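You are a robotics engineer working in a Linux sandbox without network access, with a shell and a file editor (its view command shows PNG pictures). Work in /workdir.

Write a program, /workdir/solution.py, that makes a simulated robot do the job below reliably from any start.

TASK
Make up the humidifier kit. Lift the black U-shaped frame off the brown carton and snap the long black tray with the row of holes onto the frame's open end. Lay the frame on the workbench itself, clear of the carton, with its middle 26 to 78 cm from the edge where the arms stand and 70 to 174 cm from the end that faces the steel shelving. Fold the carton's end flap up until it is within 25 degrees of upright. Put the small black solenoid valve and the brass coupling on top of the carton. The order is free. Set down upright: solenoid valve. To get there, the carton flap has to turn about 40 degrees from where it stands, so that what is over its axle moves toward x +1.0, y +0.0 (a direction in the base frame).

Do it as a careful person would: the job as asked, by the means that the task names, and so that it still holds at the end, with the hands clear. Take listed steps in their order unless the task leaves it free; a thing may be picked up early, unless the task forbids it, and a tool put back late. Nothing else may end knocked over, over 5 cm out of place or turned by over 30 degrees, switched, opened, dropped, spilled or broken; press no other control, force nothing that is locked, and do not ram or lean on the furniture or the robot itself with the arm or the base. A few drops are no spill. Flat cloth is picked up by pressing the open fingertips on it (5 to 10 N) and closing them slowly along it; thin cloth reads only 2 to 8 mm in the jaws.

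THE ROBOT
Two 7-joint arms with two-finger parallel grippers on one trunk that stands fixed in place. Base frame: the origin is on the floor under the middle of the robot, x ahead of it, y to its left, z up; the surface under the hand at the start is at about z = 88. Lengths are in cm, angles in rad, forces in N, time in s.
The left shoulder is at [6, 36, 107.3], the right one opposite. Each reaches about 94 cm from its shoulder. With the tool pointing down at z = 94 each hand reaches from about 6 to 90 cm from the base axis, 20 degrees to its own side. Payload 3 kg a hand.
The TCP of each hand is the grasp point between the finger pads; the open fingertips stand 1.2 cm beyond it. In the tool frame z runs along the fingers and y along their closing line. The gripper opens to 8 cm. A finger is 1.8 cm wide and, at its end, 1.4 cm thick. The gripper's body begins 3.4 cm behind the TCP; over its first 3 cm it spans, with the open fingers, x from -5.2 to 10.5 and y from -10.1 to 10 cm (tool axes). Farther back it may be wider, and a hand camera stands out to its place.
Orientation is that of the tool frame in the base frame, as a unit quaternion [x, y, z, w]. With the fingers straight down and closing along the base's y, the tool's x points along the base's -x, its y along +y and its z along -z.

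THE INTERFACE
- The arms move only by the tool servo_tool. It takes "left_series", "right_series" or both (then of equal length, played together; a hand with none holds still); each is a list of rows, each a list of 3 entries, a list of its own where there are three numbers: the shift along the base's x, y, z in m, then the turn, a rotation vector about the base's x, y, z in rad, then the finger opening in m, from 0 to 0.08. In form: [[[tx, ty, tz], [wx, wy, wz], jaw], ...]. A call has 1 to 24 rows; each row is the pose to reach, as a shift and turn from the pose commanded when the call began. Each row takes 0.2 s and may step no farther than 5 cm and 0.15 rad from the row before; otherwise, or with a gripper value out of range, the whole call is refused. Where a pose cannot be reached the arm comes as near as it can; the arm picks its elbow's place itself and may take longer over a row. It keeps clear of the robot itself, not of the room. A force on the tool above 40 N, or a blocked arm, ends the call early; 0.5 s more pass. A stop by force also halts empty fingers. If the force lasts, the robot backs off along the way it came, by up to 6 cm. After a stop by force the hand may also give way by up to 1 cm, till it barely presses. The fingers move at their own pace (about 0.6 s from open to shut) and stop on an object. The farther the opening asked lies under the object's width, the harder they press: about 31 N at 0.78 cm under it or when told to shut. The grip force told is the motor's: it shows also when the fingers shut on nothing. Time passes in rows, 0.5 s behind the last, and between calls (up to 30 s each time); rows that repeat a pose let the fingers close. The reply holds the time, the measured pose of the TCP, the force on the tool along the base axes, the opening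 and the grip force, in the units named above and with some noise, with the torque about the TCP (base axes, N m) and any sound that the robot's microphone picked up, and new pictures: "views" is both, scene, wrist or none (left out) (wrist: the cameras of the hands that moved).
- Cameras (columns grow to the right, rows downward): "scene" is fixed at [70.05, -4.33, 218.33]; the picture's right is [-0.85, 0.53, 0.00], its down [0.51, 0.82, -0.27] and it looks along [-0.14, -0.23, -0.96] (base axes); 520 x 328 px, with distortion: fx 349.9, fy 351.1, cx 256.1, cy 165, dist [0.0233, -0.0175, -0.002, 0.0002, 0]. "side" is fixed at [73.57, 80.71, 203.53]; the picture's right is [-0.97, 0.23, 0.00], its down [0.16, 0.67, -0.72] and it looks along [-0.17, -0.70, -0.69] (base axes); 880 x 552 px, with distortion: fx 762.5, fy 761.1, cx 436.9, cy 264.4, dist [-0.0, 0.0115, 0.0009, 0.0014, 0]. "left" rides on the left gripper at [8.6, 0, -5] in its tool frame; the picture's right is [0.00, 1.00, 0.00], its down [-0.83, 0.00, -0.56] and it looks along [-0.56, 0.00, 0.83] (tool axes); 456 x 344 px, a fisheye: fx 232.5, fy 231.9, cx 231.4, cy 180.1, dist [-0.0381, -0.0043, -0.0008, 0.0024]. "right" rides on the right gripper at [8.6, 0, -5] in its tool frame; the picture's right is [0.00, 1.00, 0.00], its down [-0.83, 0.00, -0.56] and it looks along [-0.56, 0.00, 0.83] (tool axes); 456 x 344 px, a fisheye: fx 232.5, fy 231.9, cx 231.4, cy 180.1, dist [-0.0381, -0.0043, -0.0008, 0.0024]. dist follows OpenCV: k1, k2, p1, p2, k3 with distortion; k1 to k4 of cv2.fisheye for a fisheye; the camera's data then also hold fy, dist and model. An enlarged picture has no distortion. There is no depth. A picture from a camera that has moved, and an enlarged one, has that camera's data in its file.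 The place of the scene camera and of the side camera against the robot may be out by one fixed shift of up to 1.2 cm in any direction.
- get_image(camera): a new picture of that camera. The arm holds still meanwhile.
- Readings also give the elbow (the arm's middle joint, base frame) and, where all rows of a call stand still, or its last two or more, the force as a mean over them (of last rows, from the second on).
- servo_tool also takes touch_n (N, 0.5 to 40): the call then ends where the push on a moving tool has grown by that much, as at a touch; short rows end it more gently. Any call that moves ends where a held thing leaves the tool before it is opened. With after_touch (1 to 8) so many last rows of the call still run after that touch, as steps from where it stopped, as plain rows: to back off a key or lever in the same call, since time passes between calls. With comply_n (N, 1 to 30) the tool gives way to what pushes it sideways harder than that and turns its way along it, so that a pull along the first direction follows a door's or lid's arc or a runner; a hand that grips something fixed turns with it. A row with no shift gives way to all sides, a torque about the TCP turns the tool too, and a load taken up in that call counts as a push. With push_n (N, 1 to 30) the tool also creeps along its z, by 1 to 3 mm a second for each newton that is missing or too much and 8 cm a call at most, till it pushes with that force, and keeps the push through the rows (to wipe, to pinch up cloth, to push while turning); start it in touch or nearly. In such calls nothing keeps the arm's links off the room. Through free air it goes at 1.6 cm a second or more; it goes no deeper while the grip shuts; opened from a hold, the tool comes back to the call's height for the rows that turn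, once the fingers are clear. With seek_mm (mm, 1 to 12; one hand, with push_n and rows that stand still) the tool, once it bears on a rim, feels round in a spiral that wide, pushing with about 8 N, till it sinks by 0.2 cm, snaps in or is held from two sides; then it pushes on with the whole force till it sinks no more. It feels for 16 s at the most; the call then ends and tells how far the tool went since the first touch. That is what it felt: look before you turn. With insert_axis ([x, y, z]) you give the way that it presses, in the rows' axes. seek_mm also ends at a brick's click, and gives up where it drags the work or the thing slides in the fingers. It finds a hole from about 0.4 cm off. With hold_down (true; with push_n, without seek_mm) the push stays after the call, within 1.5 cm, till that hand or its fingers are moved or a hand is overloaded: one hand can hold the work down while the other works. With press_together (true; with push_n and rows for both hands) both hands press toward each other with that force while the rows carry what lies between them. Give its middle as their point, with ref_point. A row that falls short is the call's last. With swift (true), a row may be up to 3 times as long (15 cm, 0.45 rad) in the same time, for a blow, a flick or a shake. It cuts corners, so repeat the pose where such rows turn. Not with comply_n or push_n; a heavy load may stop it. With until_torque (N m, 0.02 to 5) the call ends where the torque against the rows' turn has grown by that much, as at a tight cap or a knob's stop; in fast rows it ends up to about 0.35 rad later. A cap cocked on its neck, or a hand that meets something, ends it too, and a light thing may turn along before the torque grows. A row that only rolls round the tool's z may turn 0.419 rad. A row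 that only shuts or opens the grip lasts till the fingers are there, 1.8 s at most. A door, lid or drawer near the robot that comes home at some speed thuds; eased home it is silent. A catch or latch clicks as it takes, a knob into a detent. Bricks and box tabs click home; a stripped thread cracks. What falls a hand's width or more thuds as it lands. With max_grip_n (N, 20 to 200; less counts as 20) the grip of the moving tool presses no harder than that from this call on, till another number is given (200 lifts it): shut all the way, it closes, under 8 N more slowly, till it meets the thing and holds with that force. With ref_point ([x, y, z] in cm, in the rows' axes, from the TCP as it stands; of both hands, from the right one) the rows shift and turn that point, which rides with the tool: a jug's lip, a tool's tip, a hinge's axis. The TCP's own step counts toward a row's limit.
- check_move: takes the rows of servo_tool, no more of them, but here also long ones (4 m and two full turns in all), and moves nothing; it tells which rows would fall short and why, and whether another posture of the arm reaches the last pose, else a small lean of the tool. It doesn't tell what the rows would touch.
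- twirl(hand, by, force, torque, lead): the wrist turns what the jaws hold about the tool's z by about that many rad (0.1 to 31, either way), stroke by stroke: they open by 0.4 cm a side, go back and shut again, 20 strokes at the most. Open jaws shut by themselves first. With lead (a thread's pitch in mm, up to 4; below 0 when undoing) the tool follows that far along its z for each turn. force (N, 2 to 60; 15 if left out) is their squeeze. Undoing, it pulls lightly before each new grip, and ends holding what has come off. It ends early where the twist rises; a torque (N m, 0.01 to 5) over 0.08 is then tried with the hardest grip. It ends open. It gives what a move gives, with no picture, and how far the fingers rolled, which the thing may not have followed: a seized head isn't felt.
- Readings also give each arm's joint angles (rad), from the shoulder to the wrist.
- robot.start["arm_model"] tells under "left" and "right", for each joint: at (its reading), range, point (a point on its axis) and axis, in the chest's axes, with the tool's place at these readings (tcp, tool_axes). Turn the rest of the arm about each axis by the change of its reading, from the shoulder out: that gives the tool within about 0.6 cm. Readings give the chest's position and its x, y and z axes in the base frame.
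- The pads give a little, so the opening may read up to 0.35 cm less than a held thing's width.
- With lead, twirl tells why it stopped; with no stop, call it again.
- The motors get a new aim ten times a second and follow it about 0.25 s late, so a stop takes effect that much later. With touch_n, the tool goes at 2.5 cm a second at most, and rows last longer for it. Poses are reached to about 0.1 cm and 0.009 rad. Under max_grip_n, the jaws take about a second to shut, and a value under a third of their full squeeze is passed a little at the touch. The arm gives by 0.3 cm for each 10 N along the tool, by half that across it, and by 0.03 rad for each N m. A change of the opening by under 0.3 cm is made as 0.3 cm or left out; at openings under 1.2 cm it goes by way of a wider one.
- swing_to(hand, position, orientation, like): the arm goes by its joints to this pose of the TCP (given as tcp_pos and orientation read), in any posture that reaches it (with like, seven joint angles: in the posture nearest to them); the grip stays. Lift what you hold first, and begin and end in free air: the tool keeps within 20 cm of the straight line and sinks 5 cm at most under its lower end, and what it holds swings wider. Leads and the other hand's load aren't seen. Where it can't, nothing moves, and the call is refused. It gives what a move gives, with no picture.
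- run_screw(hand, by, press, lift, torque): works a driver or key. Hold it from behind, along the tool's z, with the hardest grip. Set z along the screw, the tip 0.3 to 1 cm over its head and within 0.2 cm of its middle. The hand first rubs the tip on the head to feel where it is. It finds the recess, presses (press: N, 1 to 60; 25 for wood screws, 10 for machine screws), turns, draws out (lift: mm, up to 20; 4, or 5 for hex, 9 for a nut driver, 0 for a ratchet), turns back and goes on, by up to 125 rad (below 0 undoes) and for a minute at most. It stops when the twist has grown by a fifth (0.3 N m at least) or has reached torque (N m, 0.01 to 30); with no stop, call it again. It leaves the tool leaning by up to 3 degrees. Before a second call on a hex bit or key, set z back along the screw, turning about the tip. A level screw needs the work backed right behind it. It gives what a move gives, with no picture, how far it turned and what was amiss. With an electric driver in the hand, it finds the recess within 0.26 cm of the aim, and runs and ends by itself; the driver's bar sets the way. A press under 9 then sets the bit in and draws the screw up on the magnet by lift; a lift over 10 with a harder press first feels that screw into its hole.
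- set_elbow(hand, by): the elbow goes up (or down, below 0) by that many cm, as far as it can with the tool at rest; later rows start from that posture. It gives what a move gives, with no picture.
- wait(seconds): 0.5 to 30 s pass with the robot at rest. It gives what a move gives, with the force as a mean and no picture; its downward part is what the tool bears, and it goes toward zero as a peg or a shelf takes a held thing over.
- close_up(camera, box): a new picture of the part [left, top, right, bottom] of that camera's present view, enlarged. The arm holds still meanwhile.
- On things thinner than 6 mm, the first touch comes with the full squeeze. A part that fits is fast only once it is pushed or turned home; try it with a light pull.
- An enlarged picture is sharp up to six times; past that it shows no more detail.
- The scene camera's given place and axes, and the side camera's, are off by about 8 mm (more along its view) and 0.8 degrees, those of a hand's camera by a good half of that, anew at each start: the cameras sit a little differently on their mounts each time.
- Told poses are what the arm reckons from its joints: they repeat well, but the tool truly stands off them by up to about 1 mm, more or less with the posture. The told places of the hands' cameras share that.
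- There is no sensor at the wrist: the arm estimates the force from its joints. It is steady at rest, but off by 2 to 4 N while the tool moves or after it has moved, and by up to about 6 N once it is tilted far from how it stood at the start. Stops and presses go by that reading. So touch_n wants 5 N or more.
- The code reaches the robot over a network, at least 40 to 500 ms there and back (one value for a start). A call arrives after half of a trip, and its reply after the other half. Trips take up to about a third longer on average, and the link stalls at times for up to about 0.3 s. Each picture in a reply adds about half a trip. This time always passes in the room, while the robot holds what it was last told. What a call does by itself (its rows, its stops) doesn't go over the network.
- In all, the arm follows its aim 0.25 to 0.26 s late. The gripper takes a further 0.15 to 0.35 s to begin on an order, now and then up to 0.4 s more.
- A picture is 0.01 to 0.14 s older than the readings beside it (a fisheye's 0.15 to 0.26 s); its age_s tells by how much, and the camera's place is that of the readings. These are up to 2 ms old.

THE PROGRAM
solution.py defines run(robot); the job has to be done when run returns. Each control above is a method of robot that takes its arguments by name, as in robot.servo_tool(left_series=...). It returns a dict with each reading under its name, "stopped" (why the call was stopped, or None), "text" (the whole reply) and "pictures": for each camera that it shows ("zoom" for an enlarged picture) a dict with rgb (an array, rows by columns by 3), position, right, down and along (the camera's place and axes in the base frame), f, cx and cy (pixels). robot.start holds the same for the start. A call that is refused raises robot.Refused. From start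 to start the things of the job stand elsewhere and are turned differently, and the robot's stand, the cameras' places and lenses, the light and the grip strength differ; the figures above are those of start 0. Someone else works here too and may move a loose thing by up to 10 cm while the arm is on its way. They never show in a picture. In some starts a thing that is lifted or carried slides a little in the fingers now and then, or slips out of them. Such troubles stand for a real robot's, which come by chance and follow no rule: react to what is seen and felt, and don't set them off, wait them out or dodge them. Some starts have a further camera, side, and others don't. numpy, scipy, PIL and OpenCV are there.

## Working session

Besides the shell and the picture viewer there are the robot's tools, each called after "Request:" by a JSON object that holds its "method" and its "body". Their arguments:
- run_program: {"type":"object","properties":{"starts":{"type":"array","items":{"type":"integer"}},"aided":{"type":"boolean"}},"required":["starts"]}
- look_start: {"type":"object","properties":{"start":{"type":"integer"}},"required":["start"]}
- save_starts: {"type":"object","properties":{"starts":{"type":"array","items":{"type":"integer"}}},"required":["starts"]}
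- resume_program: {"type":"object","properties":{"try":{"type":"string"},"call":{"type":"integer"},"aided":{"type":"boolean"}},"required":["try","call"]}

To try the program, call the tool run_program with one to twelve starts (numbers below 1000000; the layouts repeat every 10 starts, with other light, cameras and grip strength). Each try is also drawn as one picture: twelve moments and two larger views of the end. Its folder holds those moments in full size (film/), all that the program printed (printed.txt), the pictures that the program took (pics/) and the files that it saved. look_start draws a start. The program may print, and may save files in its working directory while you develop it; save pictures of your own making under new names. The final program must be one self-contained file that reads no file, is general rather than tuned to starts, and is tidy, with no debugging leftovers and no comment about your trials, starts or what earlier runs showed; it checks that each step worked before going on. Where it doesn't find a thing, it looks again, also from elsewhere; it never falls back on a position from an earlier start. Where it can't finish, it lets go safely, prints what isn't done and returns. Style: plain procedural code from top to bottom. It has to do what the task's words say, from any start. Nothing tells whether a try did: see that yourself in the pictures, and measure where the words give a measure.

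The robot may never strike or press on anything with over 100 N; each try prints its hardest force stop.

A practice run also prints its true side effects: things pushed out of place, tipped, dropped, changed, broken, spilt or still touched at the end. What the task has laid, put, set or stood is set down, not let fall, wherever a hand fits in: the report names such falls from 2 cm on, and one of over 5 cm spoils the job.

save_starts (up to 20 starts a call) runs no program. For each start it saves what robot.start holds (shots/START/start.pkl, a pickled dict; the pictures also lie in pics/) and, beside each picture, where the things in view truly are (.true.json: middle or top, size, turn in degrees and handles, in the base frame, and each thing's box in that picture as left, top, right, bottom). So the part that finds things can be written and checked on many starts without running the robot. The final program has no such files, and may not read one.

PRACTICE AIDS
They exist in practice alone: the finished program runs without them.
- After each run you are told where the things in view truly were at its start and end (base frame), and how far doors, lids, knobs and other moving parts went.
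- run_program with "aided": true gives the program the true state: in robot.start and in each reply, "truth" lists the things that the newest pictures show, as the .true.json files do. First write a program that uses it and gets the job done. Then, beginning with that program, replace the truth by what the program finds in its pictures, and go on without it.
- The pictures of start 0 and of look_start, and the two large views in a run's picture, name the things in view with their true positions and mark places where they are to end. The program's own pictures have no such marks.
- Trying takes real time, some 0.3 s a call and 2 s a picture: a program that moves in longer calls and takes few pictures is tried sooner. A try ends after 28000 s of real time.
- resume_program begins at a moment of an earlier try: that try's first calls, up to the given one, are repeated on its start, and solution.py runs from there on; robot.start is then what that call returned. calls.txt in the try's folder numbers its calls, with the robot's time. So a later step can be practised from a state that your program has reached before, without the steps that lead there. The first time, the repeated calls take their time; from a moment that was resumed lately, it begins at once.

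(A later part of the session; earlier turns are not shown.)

```bash
cd /workdir && ls && cat build.sh && cat p1_models.py && cat p2_vision.py
```

```text
ba.py
build.sh
cal.pkl
clean.py
dbg.py
dl.py
ds.py
dv.py
e1.py
e2.py
e3.py
e4.py
e5.py
e6.py
e7.py
e8.py
e9.py
lib.py
meas.py
mont.py
p1_models.py
p1_old.py
p2_old.py
p2_vision.py
p3_find.py
p4_move.py
p5_job.py
pics
ref.pkl
refine.py
runs
shots
solution.py
start0
t1.py
t10.py
t11.py
t12.py
t13.py
t14.py
t15.py
t16.py
t17.py
t18.py
t2.py
t3.py
t4.py
t5.py
t6.py
t7.py
t8.py
t9.py
tile.py
v
#!/bin/bash
cat p1_models.py p2_vision.py p3_find.py p4_move.py p5_job.py > clean.py
cat clean.py "$@" > solution.py
python3 -c "exec(open('solution.py').read())"
"""Make up the humidifier kit with two arms and their hand cameras.

Lengths are in cm, angles in degrees, forces in N. A pose is (position, rotation) in the base frame.
"""
import itertools
from operator import itemgetter

import cv2
import numpy as np
from scipy.spatial import ConvexHull
from scipy.spatial.transform import Rotation

BENCH = 88.0
UP = np.array([0.0, 0.0, 1.0])
LENS_PLACE = np.array([8.6, 0.0, -5.0])
LENS_AXIS = np.array([-0.5625, 0.0, 0.8268])
NOTHING, PLAIN, BROWN, GREY, BLACK, HOLE, BRASS = range(7)
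MAP_OF_TONE = np.array([0, 0, 2, 0, 0, 0, 1])
CARTON_SIZE = np.array([34.6, 26.4, 5.0])
FLAP_AXLE, FLAP_HEIGHT = np.array([-17.4, 0.0, -4.9]), 4.55
TRAY_SEAT = np.array([0.0, -17.5, 0.0]), Rotation.from_euler("x", 90, degrees=True)


# ---------------------------------------------------------------- geometry

def unit(v):
    return v / (np.linalg.norm(v, axis=-1, keepdims=True) + 1e-12)


def turn(axes, *angles):
    """Turns about the named fixed axes, one after the other."""
    return Rotation.from_euler(axes, angles if len(angles) > 1 else angles[0], degrees=True)


def at(pose, points):
    return pose[0] + pose[1].apply(points)


def chain(a, b):
    return at(a, b[0]), a[1] * b[1]


def inverse(pose):
    return -pose[1].inv().apply(pose[0]), pose[1].inv()


def heading(pose):
    x = pose[1].apply([1, 0, 0])
    return np.degrees(np.arctan2(x[1], x[0]))


def tilt(pose):
    return np.degrees(np.arccos(np.clip(pose[1].apply(UP)[2], -1, 1)))


# ---------------------------------------------------------------- shapes of the things

def box(xs, ys, zs):
    return np.array(list(itertools.product(xs, ys, zs)), float)


def rod(axis, ends, radius, sides, middle=(0, 0, 0)):
    """Corners of a regular prism along the x or z axis."""
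    a = np.arange(sides) * 2 * np.pi / sides
    rings = [np.c_[np.full(sides, end), radius * np.cos(a), radius * np.sin(a)] for end in ends]
    return np.roll(np.vstack(rings), axis, axis=1) + middle


def mirrored(corners, axis):
    return [corners, corners * np.where(np.arange(3) == axis, -1, 1)]


def shape(parts, gap=0.5, rests=((0, 0),), yaws=range(0, 180, 5)):
    """A thing made of convex parts, each given as (corners, tone).

    gap spaces the marks on its edges, rests are its stable turns about x and y, yaws the headings that a search tries.
    """
    planes, marks = [], []
    for corners, _ in parts:
        hull = ConvexHull(corners)
        faces = hull.equations
        planes.append(np.resize(np.unique(faces.round(5) + 0.0, axis=0), (10, 4)))
        for i, k in itertools.product(range(len(faces)), range(3)):
            j = hull.neighbors[i, k]
            a, b = corners[np.delete(hull.simplices[i], k)]
            length = np.linalg.norm(b - a)
            if j > i and faces[i, :3] @ faces[j, :3] < 0.9999 and length > 0.7 * gap:
                count = int(min(round(length / gap), 24))
                marks += [[a + s * (b - a), (b - a) / length, faces[i, :3], faces[j, :3]]
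                          for s in (np.arange(count) + 0.5) / count]
    return dict(corners=np.vstack([corners for corners, _ in parts]), tones=np.array([tone for _, tone in parts]),
                planes=np.array(planes), marks=np.array(marks), rests=rests, yaws=yaws)


def toned(tone, *parts):
    return [(corners, tone) for corners in parts]


def frame_parts():
    """Origin in the middle, the open end toward -y."""
    web = np.vstack([box((13.12, 13.22), (-19.8, 17.9), (-2.72, 2.72)), box((13.56,), (-19.8, 17.9), (0,))])
    rail = np.vstack([box((12.22,), (-19.4, 17.9), (2.52, 2.66)), box((13.43,), (-19.4, 17.9), (2.6, 2.8))])
    rails = [r for half in mirrored(rail, 2) for r in mirrored(half, 0)]
    end = np.vstack([box((-13.2, 13.2), (15.63, 17.9), (-2.38, 2.38)), box((0,), (18.76,), (-2.38, 2.38))])
    return toned(BLACK, *mirrored(web, 0), *rails, end, box((-0.9, 0.9), (18, 19.8), (-0.8, 0.8)))


def tray_parts():
    """Origin in the middle, long along x, the flanged open side up."""
    sides = mirrored(box((-12.75, 12.75), (2.05, 2.25), (0.1, 2.4)), 1)
    ends = mirrored(box((12.61, 12.75), (-2.05, 2.05), (0.1, 2.4)), 0)
    flanges = mirrored(box((-11.38, 11.38), (2.25, 3.53), (2.2, 2.4)), 1)
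    tabs = mirrored(box((12.75, 13.22), (-1.65, 1.65), (2.2, 2.4)), 0)
    skirts = mirrored(box((-12.05, 12.05), (2.2, 2.39), (-2.5, -0.7)), 1)
    floor = box((-12.75, 12.75), (-2.25, 2.25), (-0.7, 0.1))
    holes = [rod(2, (0.1, 0.55), 0.87, 8, (3.775 * (i - 2.5), 0, 0)) for i in range(6)]
    return toned(BLACK, *sides, *ends, *flanges, *tabs, *skirts, floor) + toned(HOLE, *holes)


def kit_parts():
    return frame_parts() + [(at(TRAY_SEAT, corners), min(tone, BLACK)) for corners, tone in tray_parts()]


def valve_parts():
    """Origin under the middle of the foot, the ports along x."""
    nuts = mirrored(rod(0, (2.27, 3.35), 0.72, 6, (0, 0, 1.2)), 0)
    pipe, cap = rod(0, (-2.27, 2.27), 0.45, 6, (0, 0, 1.2)), rod(2, (5.3, 5.9), 0.62, 6)
    body, coil = box((-1.5, 1.5), (-0.95, 0.95), (0, 2.2)), box((-1.53, 1.53), (-1.5, 1.5), (2.3, 5.3))
    return toned(BRASS, *nuts, pipe, cap, body) + toned(BLACK, coil)


def coupling_parts():
    """Origin in the middle, long along x."""
    return toned(BRASS, *mirrored(rod(0, (1.0, 2.55), 1.5, 6), 0), rod(0, (-1, 1), 1.05, 8))


def carton_parts():
    """Origin in the middle of the top, the flap toward -x."""
    printed, body = box((-16.7, 16.7), (-12.53, 12.18), (0, 0.02)), box((-17.3, 17.3), (-13.2, 13.2), (-5, 0))
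    return [(printed, BROWN), (body, PLAIN)]


def finger_parts(jaw=8.0):
    """In the tool frame: the pale backs and links of the fingers, and their dark pads."""
    back = box((-0.9, 0.9), (0.93, 1.43), (-0.6, 0.95))
    link = np.vstack([box((-0.9, 0.9), (0.8, 1.57), (-0.6,)), box((-0.9, 0.9), (1.51, 2.53), (-2,))])
    pad = box((-0.9, 0.9), (0.05, 0.93), (-0.6, 0.95))
    return [(corners, tone) for part, tone in ((back, BROWN), (link, BROWN), (pad, PLAIN))
            for corners in mirrored(part + (0, jaw / 2, 0), 1)]


def knuckles(jaw):
    return mirrored(box((-1.0, 1.0), (jaw / 2 + 0.7, jaw / 2 + 2.6), (-3.4, -2)), 1)


SHAPES = {
    "fingers": shape(finger_parts(), gap=0.2),
    "frame": shape(frame_parts(), yaws=range(0, 360, 4)),
    "tray": shape(tray_parts(), rests=((0, 0), (76, 0), (-76, 0), (180, 0))),
    "kit": shape(kit_parts(), rests=((-1.1, 0),), yaws=range(0, 360, 4)),
    "valve": shape(valve_parts(), gap=0.3, rests=((0, 0), (70, 0), (-70, 0), (0, 62), (0, -62)), yaws=range(0, 180, 15)),
    "coupling": shape(coupling_parts(), gap=0.3, rests=((0, 0), (0, 90)), yaws=range(0, 180, 15)),
    "carton": shape(carton_parts(), yaws=range(-88, 90, 4)),
}


# ---------------------------------------------------------------- pictures

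MOUNTS = {}
BENCH_COLOUR = {}


def lens(picture, mount=None):
    """The camera's pose, corrected by what has been learnt about its mount."""
    mount = MOUNTS[picture["hand"]]["error"] if mount is None else mount
    return chain(picture["told"], (mount[:3], Rotation.from_rotvec(mount[3:])))


def pixels(picture, camera, points):
    local = (points - camera[0]) @ camera[1].as_matrix()
    radius = np.hypot(local[..., 0], local[..., 1]) + 1e-9
    angle = np.minimum(np.arctan2(radius, local[..., 2]), 1.6)
    scale = angle * np.polyval(np.r_[picture["dist"][::-1], 1], angle ** 2) / radius
    return np.stack([picture["cx"] + picture["f"] * scale * local[..., 0],
                     picture["cy"] + picture["fy"] * scale * local[..., 1]], -1).astype(np.float32)


def sample(image, places):
    return cv2.remap(image, places, None, cv2.INTER_LINEAR, borderValue=(np.nan,) * 4)


def ramp(values, zero, one):
    return np.clip((values - zero) / (one - zero), 0, 1)


def plane_grid(xs, ys, z):
    return np.stack(np.meshgrid(xs, ys, [z], indexing="ij"), -1)[:, :, 0]


def develop(raw, hand, tool, jaw):
    """Adds maps of how dark, brass, brown and bench-like each pixel is; NaN where the own hand hides the view."""
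    picture = dict(raw, hand=hand)
    axes = np.column_stack([raw["right"], raw["down"], raw["along"]])
    picture["told"] = np.array(raw["position"], float), Rotation.from_matrix(axes)
    MOUNTS.setdefault(hand, dict(error=np.zeros(6), weight=np.diag([0.6 ** -2] * 3 + [0.008 ** -2] * 3)))
    camera = lens(picture)
    rgb = cv2.GaussianBlur(raw["rgb"].astype(np.float32), (0, 0), 0.6)
    rows, columns = np.indices(rgb.shape[:2])
    hidden = (np.hypot(columns - raw["cx"], rows - raw["cy"]) > 0.98 * raw["f"]).astype(np.uint8)
    body = [box((-3, 3.4), (y, y + 1), (-4.2, -3.4)) for y in range(-10, 10)]
    for corners in [corners for corners, _ in finger_parts(jaw)] + knuckles(jaw) + body:
        outline = cv2.convexHull(pixels(picture, camera, at(tool, corners)).astype(np.int32))
        cv2.fillConvexPoly(hidden, outline, 1)
    rgb[cv2.dilate(hidden, np.ones((9, 9), np.uint8)) > 0] = np.nan
    picture['tool'] = tool
    if hand not in BENCH_COLOUR:
        ground = plane_grid(np.arange(40.0, 95), np.arange(-80.0, 40), BENCH)
        colours = sample(rgb, pixels(picture, camera, ground)).reshape(-1, 3)
        BENCH_COLOUR[hand] = np.nanmedian(colours[np.ptp(colours, axis=1) < 0.3 * colours.max(1)], axis=0)
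    relative = (rgb + 6) / (BENCH_COLOUR[hand] + 6)
    light = relative.mean(2)
    red, blue = np.log(relative[..., 0] / relative[..., 1]), np.log(relative[..., 2] / relative[..., 1])
    brown = ramp(red, 0.02, 0.22) * ramp(light, 0.45, 0.9)
    glint = ramp(light, 1.9, 2.6) * ramp(red, 0.17, 0.12)
    brass = np.maximum(ramp(-blue - red, 0.0, 0.14) * ramp(red, 0.03, 0.11) * ramp(light, 0.3, 0.5), glint)
    dark = np.clip(1.3 - light, 0, 1.3) * 1.4 * (1 - brass)
    bench = ramp(np.hypot(red, blue), 0.13, 0.07) * ramp(light, 0.45, 0.6) * ramp(light, 1.8, 1.5)
    picture["maps"] = np.dstack([dark, brass, brown, bench]).astype(np.float32)
    return picture


def cast(model, pose, eye, points):
    """Along the lines from the eye through the points: where the model is met (1 at the point), and the tone there.

    Black plastic that faces up shines with the room's light and looks grey.
    """
    axes = pose[1].as_matrix()
    normals = model["planes"][..., :3] @ axes.T
    rate = ((points - eye) @ normals.reshape(-1, 3).T).reshape(-1, *normals.shape[:2]) + 1e-12
    reach = -(normals @ (eye - pose[0]) + model["planes"][..., 3]) / rate
    entries = np.where(rate < 0, reach, -np.inf)
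    enter, leave = entries.max(2), np.where(rate > 0, reach, np.inf).min(2)
    enter[(enter > leave) | (leave < 0)] = np.inf
    rows, part = np.arange(len(points)), enter.argmin(1)
    tone = model["tones"][part]
    tone[(tone == BLACK) & (normals[part, entries[rows, part].argmax(1), 2] > 0.6)] = GREY
    return enter[rows, part], np.where(np.isfinite(enter[rows, part]), tone, NOTHING)


def outline(picture, camera, model, pose, others):
    """The model's visible edges between two tones: places, directions to the paler side, maps to read, pixel sizes."""
    eye = camera[0]
    marks = model["marks"] @ pose[1].as_matrix().T
    spots = marks[:, 0] + pose[0]
    facing = np.einsum("nk,nfk->nf", spots - eye, marks[:, 2:]).min(1) < 0
    spots, along = spots[facing], marks[facing, 1]
    unhidden = cast(model, pose, eye, spots + 0.02 * unit(marks[facing, 2] + marks[facing, 3]))[0] > 0.997
    spots, along = spots[unhidden], along[unhidden]
    across = unit(np.cross(spots - eye, along))
    size = np.linalg.norm(spots - eye, axis=1) / picture["f"]
    sides = np.array([cast(model, pose, eye, spots + s * size[:, None] * across)[1] for s in (-1.5, -0.1, 0.1, 1.5)])
    tones = sides.max(0)
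    one, other = sides[:2], sides[2:]
    seen = ((one.min(0) > other.max(0)) | (other.min(0) > one.max(0))) & (tones > PLAIN)
    outward = across * np.sign(sides[1] - sides[2])[:, None]
    spots, outward, tones, size = spots[seen], outward[seen], tones[seen], size[seen]
    seen = np.ones(len(spots), bool)
    for (name, other), s in itertools.product(others.items(), (-4, 4)):
        reach, tone = cast(SHAPES[name], other, eye, spots + s * size[:, None] * outward)
        seen &= (reach > 1) & (tone <= BROWN)
    return spots[seen], outward[seen], MAP_OF_TONE[tones[seen]], size[seen]


def profiles(picture, camera, marks, steps):
    """Each outline point's tone map, read across the outline at these steps (pixels, outward)."""
    spots, outward, tones, size = marks
    if not len(spots):
        return np.zeros((0, len(steps)))
    lines = spots[:, None] + (outward * size[:, None])[:, None] * steps[:, None]
    return sample(picture["maps"], pixels(picture, camera, lines))[np.arange(len(spots)), :, tones]


def edge_offsets(picture, camera, marks, span):
    """How far outside each outline point the picture's edge lies, and how much that can be trusted."""
    steps = np.arange(-span - 1.5, span + 1.6, 0.5)
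    values = profiles(picture, camera, marks, steps)
    drop, steps = np.nan_to_num(values[:, :-4] - values[:, 4:]), steps[2:-2]
    peaks = (drop[:, 1:-1] >= drop[:, :-2]) & (drop[:, 1:-1] > drop[:, 2:])
    merit = np.minimum(drop[:, 1:-1], 0.5) * peaks * np.exp(-0.7 * (steps[1:-1] / span) ** 2)
    rows, best = np.arange(len(drop)), merit.argmax(1) + 1
    before, peak, after = drop[rows, best - 1], drop[rows, best], drop[rows, best + 1]
    shift = np.clip(0.5 * (after - before) / np.maximum(2 * peak - before - after, 1e-6), -0.5, 0.5)
    return (steps[best] + 0.5 * shift) * marks[3], ramp(merit.max(1, initial=0), 0.04, 0.25)


def agreement(picture, model, pose, others):
    """The share of the model's outline that the picture bears out, and the share that is in view."""
    camera = lens(picture)
    marks = outline(picture, camera, model, pose, others)
    values = profiles(picture, camera, marks, np.array([-2.0, -1.2, 1.2, 2.0]))
    drop = values[:, :2].max(1, initial=0) - values[:, 2:].min(1, initial=9)
    known = np.isfinite(drop)
    return ramp(drop[known], 0.1, 0.35).sum() / (known.sum() + 3), known.sum() / (len(drop) + 1e-9)


def fit(pictures, model, pose, others, slack, spans=(9, 6, 4, 3, 2.5, 2.5), learn=False):
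    """Moves the model until its outline lies on the edges of one hand's pictures.

    slack is how far the pose may be out along and about the base axes. With learn, the camera's mount is fitted too.
    """
    mount = MOUNTS[pictures[0]["hand"]]
    error, start = mount["error"].copy(), pose
    prior = np.zeros((12, 12))
    prior[:6, :6] = np.diag(np.r_[slack[:3], np.radians(slack[3:])] ** -2.0)
    prior[6:, 6:] = mount["weight"] if learn else 1e9 * np.eye(6)
    for span in spans:
        rows, offsets, weights, sizes = [], [], [], []
        for picture in pictures:
            camera = lens(picture, error)
            spots, outward, _, size = marks = outline(picture, camera, model, pose, others)
            offset, trust = edge_offsets(picture, camera, marks, span)
            axes = camera[1].as_matrix()
            rows.append(np.hstack([outward, np.cross(spots - pose[0], outward),
                                   -outward @ axes, -np.cross(spots - camera[0], outward) @ axes]))
            offsets.append(offset)
            weights.append(trust / (1.5 * size) ** 2)
            sizes.append(size)
        rows, offsets, weights, sizes = (np.concatenate(v) for v in (rows, offsets, weights, sizes))
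        strayed = np.r_[pose[0] - start[0], (pose[1] * start[1].inv()).as_rotvec(), error - mount["error"]]
        step = np.zeros(12)
        for width in (1.0, 0.5, 0.25, 0.25):
            robust = weights / (1 + ((offsets - rows @ step) / (width * span * sizes)) ** 2)
            normal = rows.T @ (rows * robust[:, None]) + prior
            step = np.linalg.solve(normal, rows.T @ (robust * offsets) - prior @ strayed)
        pose = pose[0] + step[:3], Rotation.from_rotvec(step[3:6]) * pose[1]
        error += step[6:]
    if learn:
        doubt = np.linalg.inv(normal)[6:, 6:] + np.diag([0.03] * 3 + [0.0005] * 3) ** 2
        mount.update(error=error, weight=np.linalg.inv(doubt))
    return pose


def pale(picture):
    light = cv2.GaussianBlur(picture["rgb"].mean(2, dtype=np.float32), (0, 0), 0.6) / 200
    return dict(picture, maps=np.dstack([light] * 3))


def learn_mount(picture):
    """Finds the open fingers in the picture, and from them how the camera sits."""
    picture = pale(picture)
    camera, model = picture["told"], SHAPES["fingers"]
    spots, outward, _, size = outline(picture, camera, model, picture["tool"], {})
    shifts = box(*[np.arange(-1.8, 1.81, 0.15)] * 3)
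    moved = spots - camera[1].apply(shifts)[:, None]
    inside, outside = (sample(picture["maps"], pixels(picture, camera, moved + s * size[:, None] * outward))[..., 0]
                       for s in (-3, 3))
    MOUNTS[picture["hand"]]["error"][:3] = shifts[np.nan_to_num(np.minimum(inside - outside, 0.4)).sum(1).argmax()]
    fit([picture], model, picture["tool"], {}, np.full(6, 1e-4), spans=(5, 3, 2, 2), learn=True)
    return agreement(picture, model, picture["tool"], {})[0]


def resting(model, rest):
    """The pose of a model that lies at these turns about x and y on a surface at height 0."""
    rotation = turn("xy", *rest)
    return -UP * rotation.apply(model["corners"])[:, 2].min(), rotation


def stencil(model, rest):
    """How a resting model looks from above: groups of points, each with a map to read, and which must exceed which."""
    pose = resting(model, rest)
    corners = at(pose, model["corners"])
    low, high = corners.min(0), corners.max(0)
    ground = plane_grid(np.arange(low[0] - 5, high[0] + 5, 0.25), np.arange(low[1] - 5, high[1] + 5, 0.25), 0)
    eye, points = 1e4 * UP, ground.reshape(-1, 3)
    reach, tones = cast(model, pose, eye, points)
    apart = 0.25 * cv2.distanceTransform((tones == NOTHING).reshape(ground.shape[:2]).astype(np.uint8), cv2.DIST_L2, 3)
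    ring = np.abs(apart.ravel() - 0.9 - 0.25 * high[2]) < 0.5
    points[:, 2] = np.where(tones == NOTHING, high[2] / 2, eye[2] * (1 - np.minimum(reach, 1)))
    chance = np.random.default_rng(0)
    points[tones == GREY, 2] *= chance.uniform(0.3, 1, np.sum(tones == GREY))
    outward = (points - (low + high) / 2)[:, :2] / (high - low + 3)[:2]
    side = np.hstack([outward, -outward]).argmax(1)
    main = MAP_OF_TONE[tones.max()]
    own = (tones > PLAIN) & (MAP_OF_TONE[tones] == main)
    groups = {"own": (own, main), **{k: (ring & (side == k), main) for k in range(4)}}
    contrasts = [("own", k) for k in range(4)]
    if np.any(tones == HOLE):
        groups.update(holes=(tones == HOLE, main), floor=(tones == GREY, main))
        contrasts += [("holes", "floor")] * 2
    if np.any((tones > PLAIN) & ~own):
        groups["rest"] = (tones > PLAIN) & ~own, main
        contrasts += [("own", "rest")] * 2
    return pose, {key: (chance.permutation(points[chosen])[:60 if key == "own" else 20], index)
                  for key, (chosen, index) in groups.items()}, contrasts


def guesses(picture, name, level, middle, radius):
    """The likeliest poses of a thing that rests at this level within radius of the middle."""
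    model, cell = SHAPES[name], 0.6
    margin = int((np.linalg.norm(model["corners"], axis=1).max() + 6) / cell)
    inner = int(radius / cell)
    steps = cell * np.arange(-inner - margin, inner + margin + 1)
    camera, count = lens(picture), 2 * inner + 1
    maps = np.nan_to_num(np.maximum(picture["maps"][..., :3] * (1.7, 1, 1) - (0.6, 0, 0), 0)).astype(np.float32)
    maps = cv2.GaussianBlur(maps, (0, 0), 0.7)
    layers = [np.nan_to_num(sample(maps, pixels(picture, camera, plane_grid(middle[0] + steps, middle[1] + steps, z))))
              .transpose(2, 0, 1).copy() for z in level + np.arange(9.0)]
    found = []
    for rest in model["rests"]:
        pose, groups, contrasts = stencil(model, rest)
        best, best_yaw = np.full((count, count), -np.inf), np.zeros((count, count))
        for yaw in model["yaws"]:
            means = {}
            for key, (points, index) in groups.items():
                cells = np.rint(turn("z", yaw).apply(points) / (cell, cell, 1) + (margin, margin, 0)).astype(int)
                means[key] = sum(layers[k][index, i:i + count, j:j + count] for i, j, k in cells) / len(cells)
            steps_up = np.tanh([means[high] - means[low] for high, low in contrasts])
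            score = (steps_up.mean(0) + steps_up.min(0)) / 2
            best_yaw[score > best] = yaw
            best = np.maximum(best, score)
        for _ in range(3):
            i, j = np.unravel_index(best.argmax(), best.shape)
            place = np.array([middle[0] + steps[margin + i], middle[1] + steps[margin + j], level])
            found.append(chain((place, turn("z", best_yaw[i, j])), pose))
            best[max(i - 4, 0):i + 5, max(j - 4, 0):j + 5] = -np.inf
    return found
```

```bash
cd /workdir && cat p3_find.py && cat p4_move.py
```

```text
# ---------------------------------------------------------------- recognising the things

PLACES = {}
FLAT = np.array([1.5, 1.5, 0.01, 0.02, 0.02, 6.0])
LOOSE = np.array([1.5, 1.5, 1.0, 6.0, 6.0, 6.0])
SURE = 0.5


def on_carton(points, margin=0.0):
    local = at(inverse(PLACES["carton"]), points)
    return np.all(np.abs(local[..., :2]) < CARTON_SIZE[:2] / 2 - margin, axis=-1)


def level(points):
    """The height of the surface under the points."""
    return BENCH + (CARTON_SIZE[2] * on_carton(points) if "carton" in PLACES else 0)


def body(name, pose):
    return at(pose, SHAPES[name]["corners"])


def upright(name, place, yaw):
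    return chain((np.asarray(place, float), turn("z", yaw)), resting(SHAPES[name], SHAPES[name]["rests"][0]))


def settled(name, pose):
    """The thing upright on the surface under this pose."""
    return upright(name, (*pose[0][:2], BENCH if name == "carton" else level(pose[0])), heading(pose))


def besides(*names):
    return {name: pose for name, pose in PLACES.items() if name not in names}


def judged(pictures, name, guess, slack):
    """The fitted pose, led by how well the two pictures that bear it out best do so."""
    pose = fit(pictures, SHAPES[name], guess, besides(name), slack)
    views = [agreement(picture, SHAPES[name], pose, besides(name)) for picture in pictures]
    return np.mean(sorted(share * min(1, seen / 0.6) for share, seen in views)[-2:]), pose


def polished(pictures, name, guess, slack, pivot=None):
    """The best of the fits that begin at the guess and at poses around it, turned about the pivot."""
    best = judged(pictures, name, guess, slack)
    for step in np.vstack([np.diag(slack), -np.diag(slack)])[np.tile(slack > 0.4, 2)]:
        (place, rotation), twist = best[1], Rotation.from_rotvec(step[3:], degrees=True)
        middle = place if pivot is None else pivot
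        moved = middle + twist.apply(place - middle) + step[:3], twist * rotation
        trial = judged(pictures, name, moved, slack)
        if trial[0] > best[0] + 0.01:
            best = trial
    return best


def search(pictures, name, radius):
    """The best fits, unlike each other, of a thing that rests within this radius of the pictures' aims."""
    found, leaders = [], []
    for picture, height in itertools.product(pictures, (BENCH, BENCH + CARTON_SIZE[2])):
        for guess in guesses(picture, name, height, picture["aim"], radius):
            if name in ("frame", "kit") or height == (BENCH if name == "carton" else level(guess[0])):
                found.append(judged(pictures, name, guess, FLAT))
    for _, pose in sorted(found, key=itemgetter(0), reverse=True):
        if all(np.abs(body(name, pose) - body(name, leader)).max() > 1 for leader in leaders):
            leaders.append(pose)
    flips = (0, 180) if name in ("frame", "kit") else (0,)
    return [polished(pictures, name, (place, turn("z", flip) * rotation), FLAT)
            for place, rotation in leaders[:3] for flip in flips]


def recognise(pictures, name, radius):
    """Notes a thing's place if the pictures show it, where it was or elsewhere, and tells whether they do."""
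    share, pose = judged(pictures, name, settled(name, PLACES[name]), FLAT) if name in PLACES else (0, None)
    if share < 0.72 or tilt(pose) > 10:
        share, pose = max([(share, pose)] + search(pictures, name, radius), key=itemgetter(0))
        if share > 0 and name != "carton":
            leaning = polished(pictures, name, pose, LOOSE)
            if leaning[0] > share + 0.1 or tilt(pose) > 10:
                share, pose = leaning
    if share > SURE:
        PLACES[name] = pose
    return share > SURE


def straight_edge(pictures, xs, ys, axis):
    """Where the clearest straight edge at the bench's height crosses this axis."""
    steps = []
    for picture in pictures:
        colours = np.log(cv2.GaussianBlur(picture["rgb"].astype(np.float32), (0, 0), 0.8) + 10)
        colours[np.isnan(picture["maps"][..., 0])] = np.nan
        strip = np.moveaxis(sample(colours, pixels(picture, lens(picture), plane_grid(xs, ys, BENCH))), axis, 0)
        steps.append(np.nan_to_num(np.abs(strip[4:] - strip[:-4]).max(2)))
    return (xs, ys)[axis][2 + np.percentile(np.max(steps, axis=0), 25, axis=1).argmax()]


def flap_angle(picture):
    """The flap's angle from upright, read off its upper fold: the outermost edge with brown card on its inner side."""
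    angles = np.arange(-5, 70, 0.5)
    folds = FLAP_AXLE + turn("y", -angles).apply(FLAP_HEIGHT * UP)
    lines = folds[:, None] + box((0,), range(-9, 10), (0,))
    inner, outer = (at(PLACES["carton"], (lines + (s, 0, 0)).reshape(-1, 3)).reshape(lines.shape) for s in (0.15, -0.15))
    brown = [sample(picture["maps"], pixels(picture, lens(picture), side))[..., 2] for side in (inner, outer)]
    drop = np.nan_to_num(brown[0] - brown[1]).mean(1)
    peaks = (drop[1:-1] >= drop[:-2]) & (drop[1:-1] > drop[2:]) & (drop[1:-1] > 0.2)
    return angles[1:-1][peaks].max() if peaks.any() else np.inf


# ---------------------------------------------------------------- moving

DOWN = Rotation.from_quat([0, 1, 0, 0])
SHOULDERS = {"left": np.array([6.0, 36.0]), "right": np.array([6.0, -36.0])}
PARKS = {"left": np.array([40.0, 45.0, 122.0]), "right": np.array([40.0, -55.0, 122.0])}
OTHER = {"left": "right", "right": "left"}
NOW, JAWS, HELD = {}, {}, {}


class Setback(Exception):
    """A step has not worked; the job goes on from a fresh look."""


def tool(hand):
    return np.array(NOW[hand + "_tcp_pos"], float), Rotation.from_quat(NOW[hand + "_orientation"])


def bearing(hand, point):
    x, y = point[:2] - SHOULDERS[hand]
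    return np.degrees(np.arctan2(y, x))


def raised(pose, height):
    return pose[0] + height * UP, pose[1]


def withdrawn(pose, distance):
    return at(pose, -distance * UP), pose[1]


def path(start, goal, pace):
    """Poses from start to goal. Turns go by way of the neutral heading, which spares the wrist's stops."""
    a, b = ((pose[1] * DOWN.inv()).as_rotvec() for pose in (start, goal))
    count = int(max(np.linalg.norm(goal[0] - start[0]) / pace, np.linalg.norm(b - a) / 0.12)) + 1
    return [(start[0] + s * (goal[0] - start[0]), Rotation.from_rotvec(a + s * (b - a)) * DOWN)
            for s in np.arange(1, count + 1) / count]


def series(hand, poses):
    place, rotation = tool(hand)
    return {hand + "_series": [[((p - place) / 100).tolist(), (r * rotation.inv()).as_rotvec().tolist(), JAWS[hand] / 100]
                               for p, r in poses]}


def send(robot, hand, poses, **options):
    """Plays up to 24 poses and keeps track of what the hands hold. Tells whether the call ran to its end."""
    NOW.update(robot.servo_tool(**series(hand, poses), **options))
    stop = NOW["stopped"] or ""
    for holder, (name, seat) in list(HELD.items()):
        PLACES[name] = chain(tool(holder), seat)
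        if NOW[holder + "_width"] < 1.5 or (holder == hand and "left the tool" in stop):
            del HELD[holder]
            PLACES[name] = settled(name, PLACES[name])
            raise Setback(f"the {name} slipped out of the hand")
    if stop and "touch_n" not in options:
        raise Setback(f"the {hand} arm was stopped")
    return not stop


def play(robot, hand, poses, **options):
    return all(send(robot, hand, poses[i:i + 24], **options) for i in range(0, len(poses), 24))


def move(robot, hand, goal, pace, **options):
    return play(robot, hand, path(tool(hand), goal, pace), **options)


def nudge(robot, hand, shift):
    place, rotation = tool(hand)
    send(robot, hand, [(place + shift, rotation)] * 2)


def set_jaw(robot, hand, opening, **options):
    JAWS[hand] = opening
    send(robot, hand, [tool(hand)] * 4, **options)


def hand_solids(opening):
    """Boxes in the tool frame around the gripper's body, its camera and its fingers."""
    tip = box((-0.9, 0.9), (opening / 2, opening / 2 + 1.5), (-0.6, 1.2))
    link = box((-1, 1), (opening / 2 + 0.8, opening / 2 + 2.6), (-3.4, -0.6))
    housings = [box((-5.2, 5.2), (-10.1, 10.1), (-20, -3.4)), box((0, 11), (-5, 5), (-12, -3.4))]
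    return housings + mirrored(tip, 1) + mirrored(link, 1)


def headroom(solids, pose):
    corners = at(pose, np.vstack(solids))
    return np.min(corners[:, 2] - level(corners))


def elbowroom(solids, pose, things):
    """How far the boxes around these solids, carried by the pose, stay from the things."""
    gaps = [np.inf]
    for name, place in things.items():
        points = at(chain(inverse(pose), place), SHAPES[name]["marks"][:, 0])
        gaps += [np.maximum(solid.min(0) - points, points - solid.max(0)).max(1).min() for solid in solids]
    return min(gaps)


def in_reach(robot, hand, poses):
    fewer = poses[:-4:len(poses) // 20 + 1] + poses[-4:]
    return "every row is in reach" in robot.check_move(**series(hand, fewer))["text"]


def route(hand, goal):
    """Poses to the goal, over the straight line and clear of all things; None if there is no such way.

    A load is carried low, so that it doesn't fall far if it slips.
    """
    name, seat = HELD.get(hand, (None, None))
    solids = hand_solids(NOW[hand + "_width"]) + ([body(name, seat)] if name else [])
    start, things = tool(hand), besides(name)
    pace, lowest = (2.2, 2.0) if name else (3.3, 7.0)

    def room(pose):
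        return min(headroom(solids, pose), elbowroom(solids, pose, things))

    def free_height(pose):
        floor = BENCH + lowest + pose[0][2] - at(pose, np.vstack(solids))[:, 2].min()
        heights = np.arange(max(floor, min(start[0][2], goal[0][2]) if name else pose[0][2]), BENCH + 45, 0.7)
        return next((z for z in heights if room(raised(pose, z - pose[0][2])) > 1.9), max(pose[0][2], BENCH + 45))

    if room(goal) < 0.5:
        return None
    line = [start] + path(start, goal, pace)
    apart = np.abs(np.subtract.outer(range(len(line)), range(len(line))))
    heights = np.array([free_height(pose) for pose in line])
    heights[[0, -1]] = np.maximum(heights[[0, -1]], (start[0][2], goal[0][2]))
    heights = np.max(heights - pace * np.maximum(apart - 1, 0), axis=1)
    over = [raised(pose, z - pose[0][2]) for pose, z in zip(line, heights)]
    legs = ((path(start, over[0], pace), room(start)), (over, 1.9), (path(over[-1], goal, pace), room(goal)))
    if all(room(pose) > min(least, 1.9) - 0.4 for poses, least in legs for pose in poses):
        return [pose for poses, _ in legs for pose in poses]
    return None


def travel(robot, hand, options):
    """Each option is a list of poses. Goes to the first pose of the first option that can be done, and tells which."""
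    for index, (goal, *onward) in enumerate(options):
        poses = route(hand, goal)
        if poses and in_reach(robot, hand, poses + onward):
            play(robot, hand, poses)
            return index
    return None


def go(robot, hand, options):
    index = travel(robot, hand, options)
    if index is None:
        raise Setback(f"the {hand} hand has no free way")
    return index


def park(robot, hand):
    if hand not in HELD and np.linalg.norm(tool(hand)[0] - PARKS[hand]) > 1:
        go(robot, hand, [[(PARKS[hand], DOWN)]])


# ---------------------------------------------------------------- looking

SIGHT = np.array([-0.378, 0.0, 0.926])
SURVEYS = {"left": ((48, -5), (48, 22), (78, 10), (48, 56)), "right": ((45, -30), (72, -25), (72, -60), (45, -62))}
VIEW_DISTANCES = {"frame": 32, "kit": 32, "carton": 32, "tray": 24, "valve": 20, "coupling": 20}


def photo(robot, hand):
    send(robot, hand, [tool(hand)] * 2, views="wrist")
    return develop(NOW["pictures"][hand], hand, tool(hand), NOW[hand + "_width"])


def aims(lean, yaw):
    """Turns of the tool for a view: the wanted lean, then ones that reach farther."""
    return [turn("yz", angle, yaw) * DOWN for angle in (lean, lean - 12, lean - 24)]


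def look(robot, hand, target, distance, rotations):
    """A list with a picture of the target from the first of these views that is free, or an empty list."""
    views = [[(target - rotation.apply(far * SIGHT + LENS_PLACE), rotation)]
             for far in (distance, distance + 7) for rotation in rotations]
    return [] if travel(robot, hand, views) is None else [dict(photo(robot, hand), aim=target)]


def survey(robot, hand):
    park(robot, OTHER[hand])
    return [picture for x, y in SURVEYS[hand] for picture in look(robot, hand, np.array([x, y, BENCH]), 42, aims(22, 0))]


def hand_for(name):
    return "left" if name in ("frame", "kit") or (name in ("valve", "coupling") and PLACES[name][0][1] > 20) else "right"


def inspect(robot, name):
    """Looks at a thing's last known place from three sides, and tells whether it is there or nearby."""
    hand, target = hand_for(name), PLACES[name][0]
    park(robot, OTHER[hand])
    pictures = [picture for lean, yaw in ((8, -55), (8, 55), (22, 0))
                for picture in look(robot, hand, target, VIEW_DISTANCES[name], aims(lean, bearing(hand, target) + yaw))]
    if len(pictures) < 2 or not recognise(pictures, name, 13):
        return False
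    if name == "tray" and tilt(PLACES[name]) < 1:
        PLACES[name] = fit(pictures, SHAPES[name], PLACES[name], besides(name), FLAT, spans=(3, 2.5, 2, 2), learn=True)
    return True


def locate(robot, name):
    """Finds a thing where it was last seen, or else anywhere on the bench."""
    if name in PLACES and inspect(robot, name):
        return
    for hand in ("left", "right") if name in ("frame", "kit", "carton") else ("right", "left"):
        if hand not in HELD and recognise(survey(robot, hand), name, 34) and inspect(robot, name):
            return
    raise Setback(f"the {name} is not to be seen")
```

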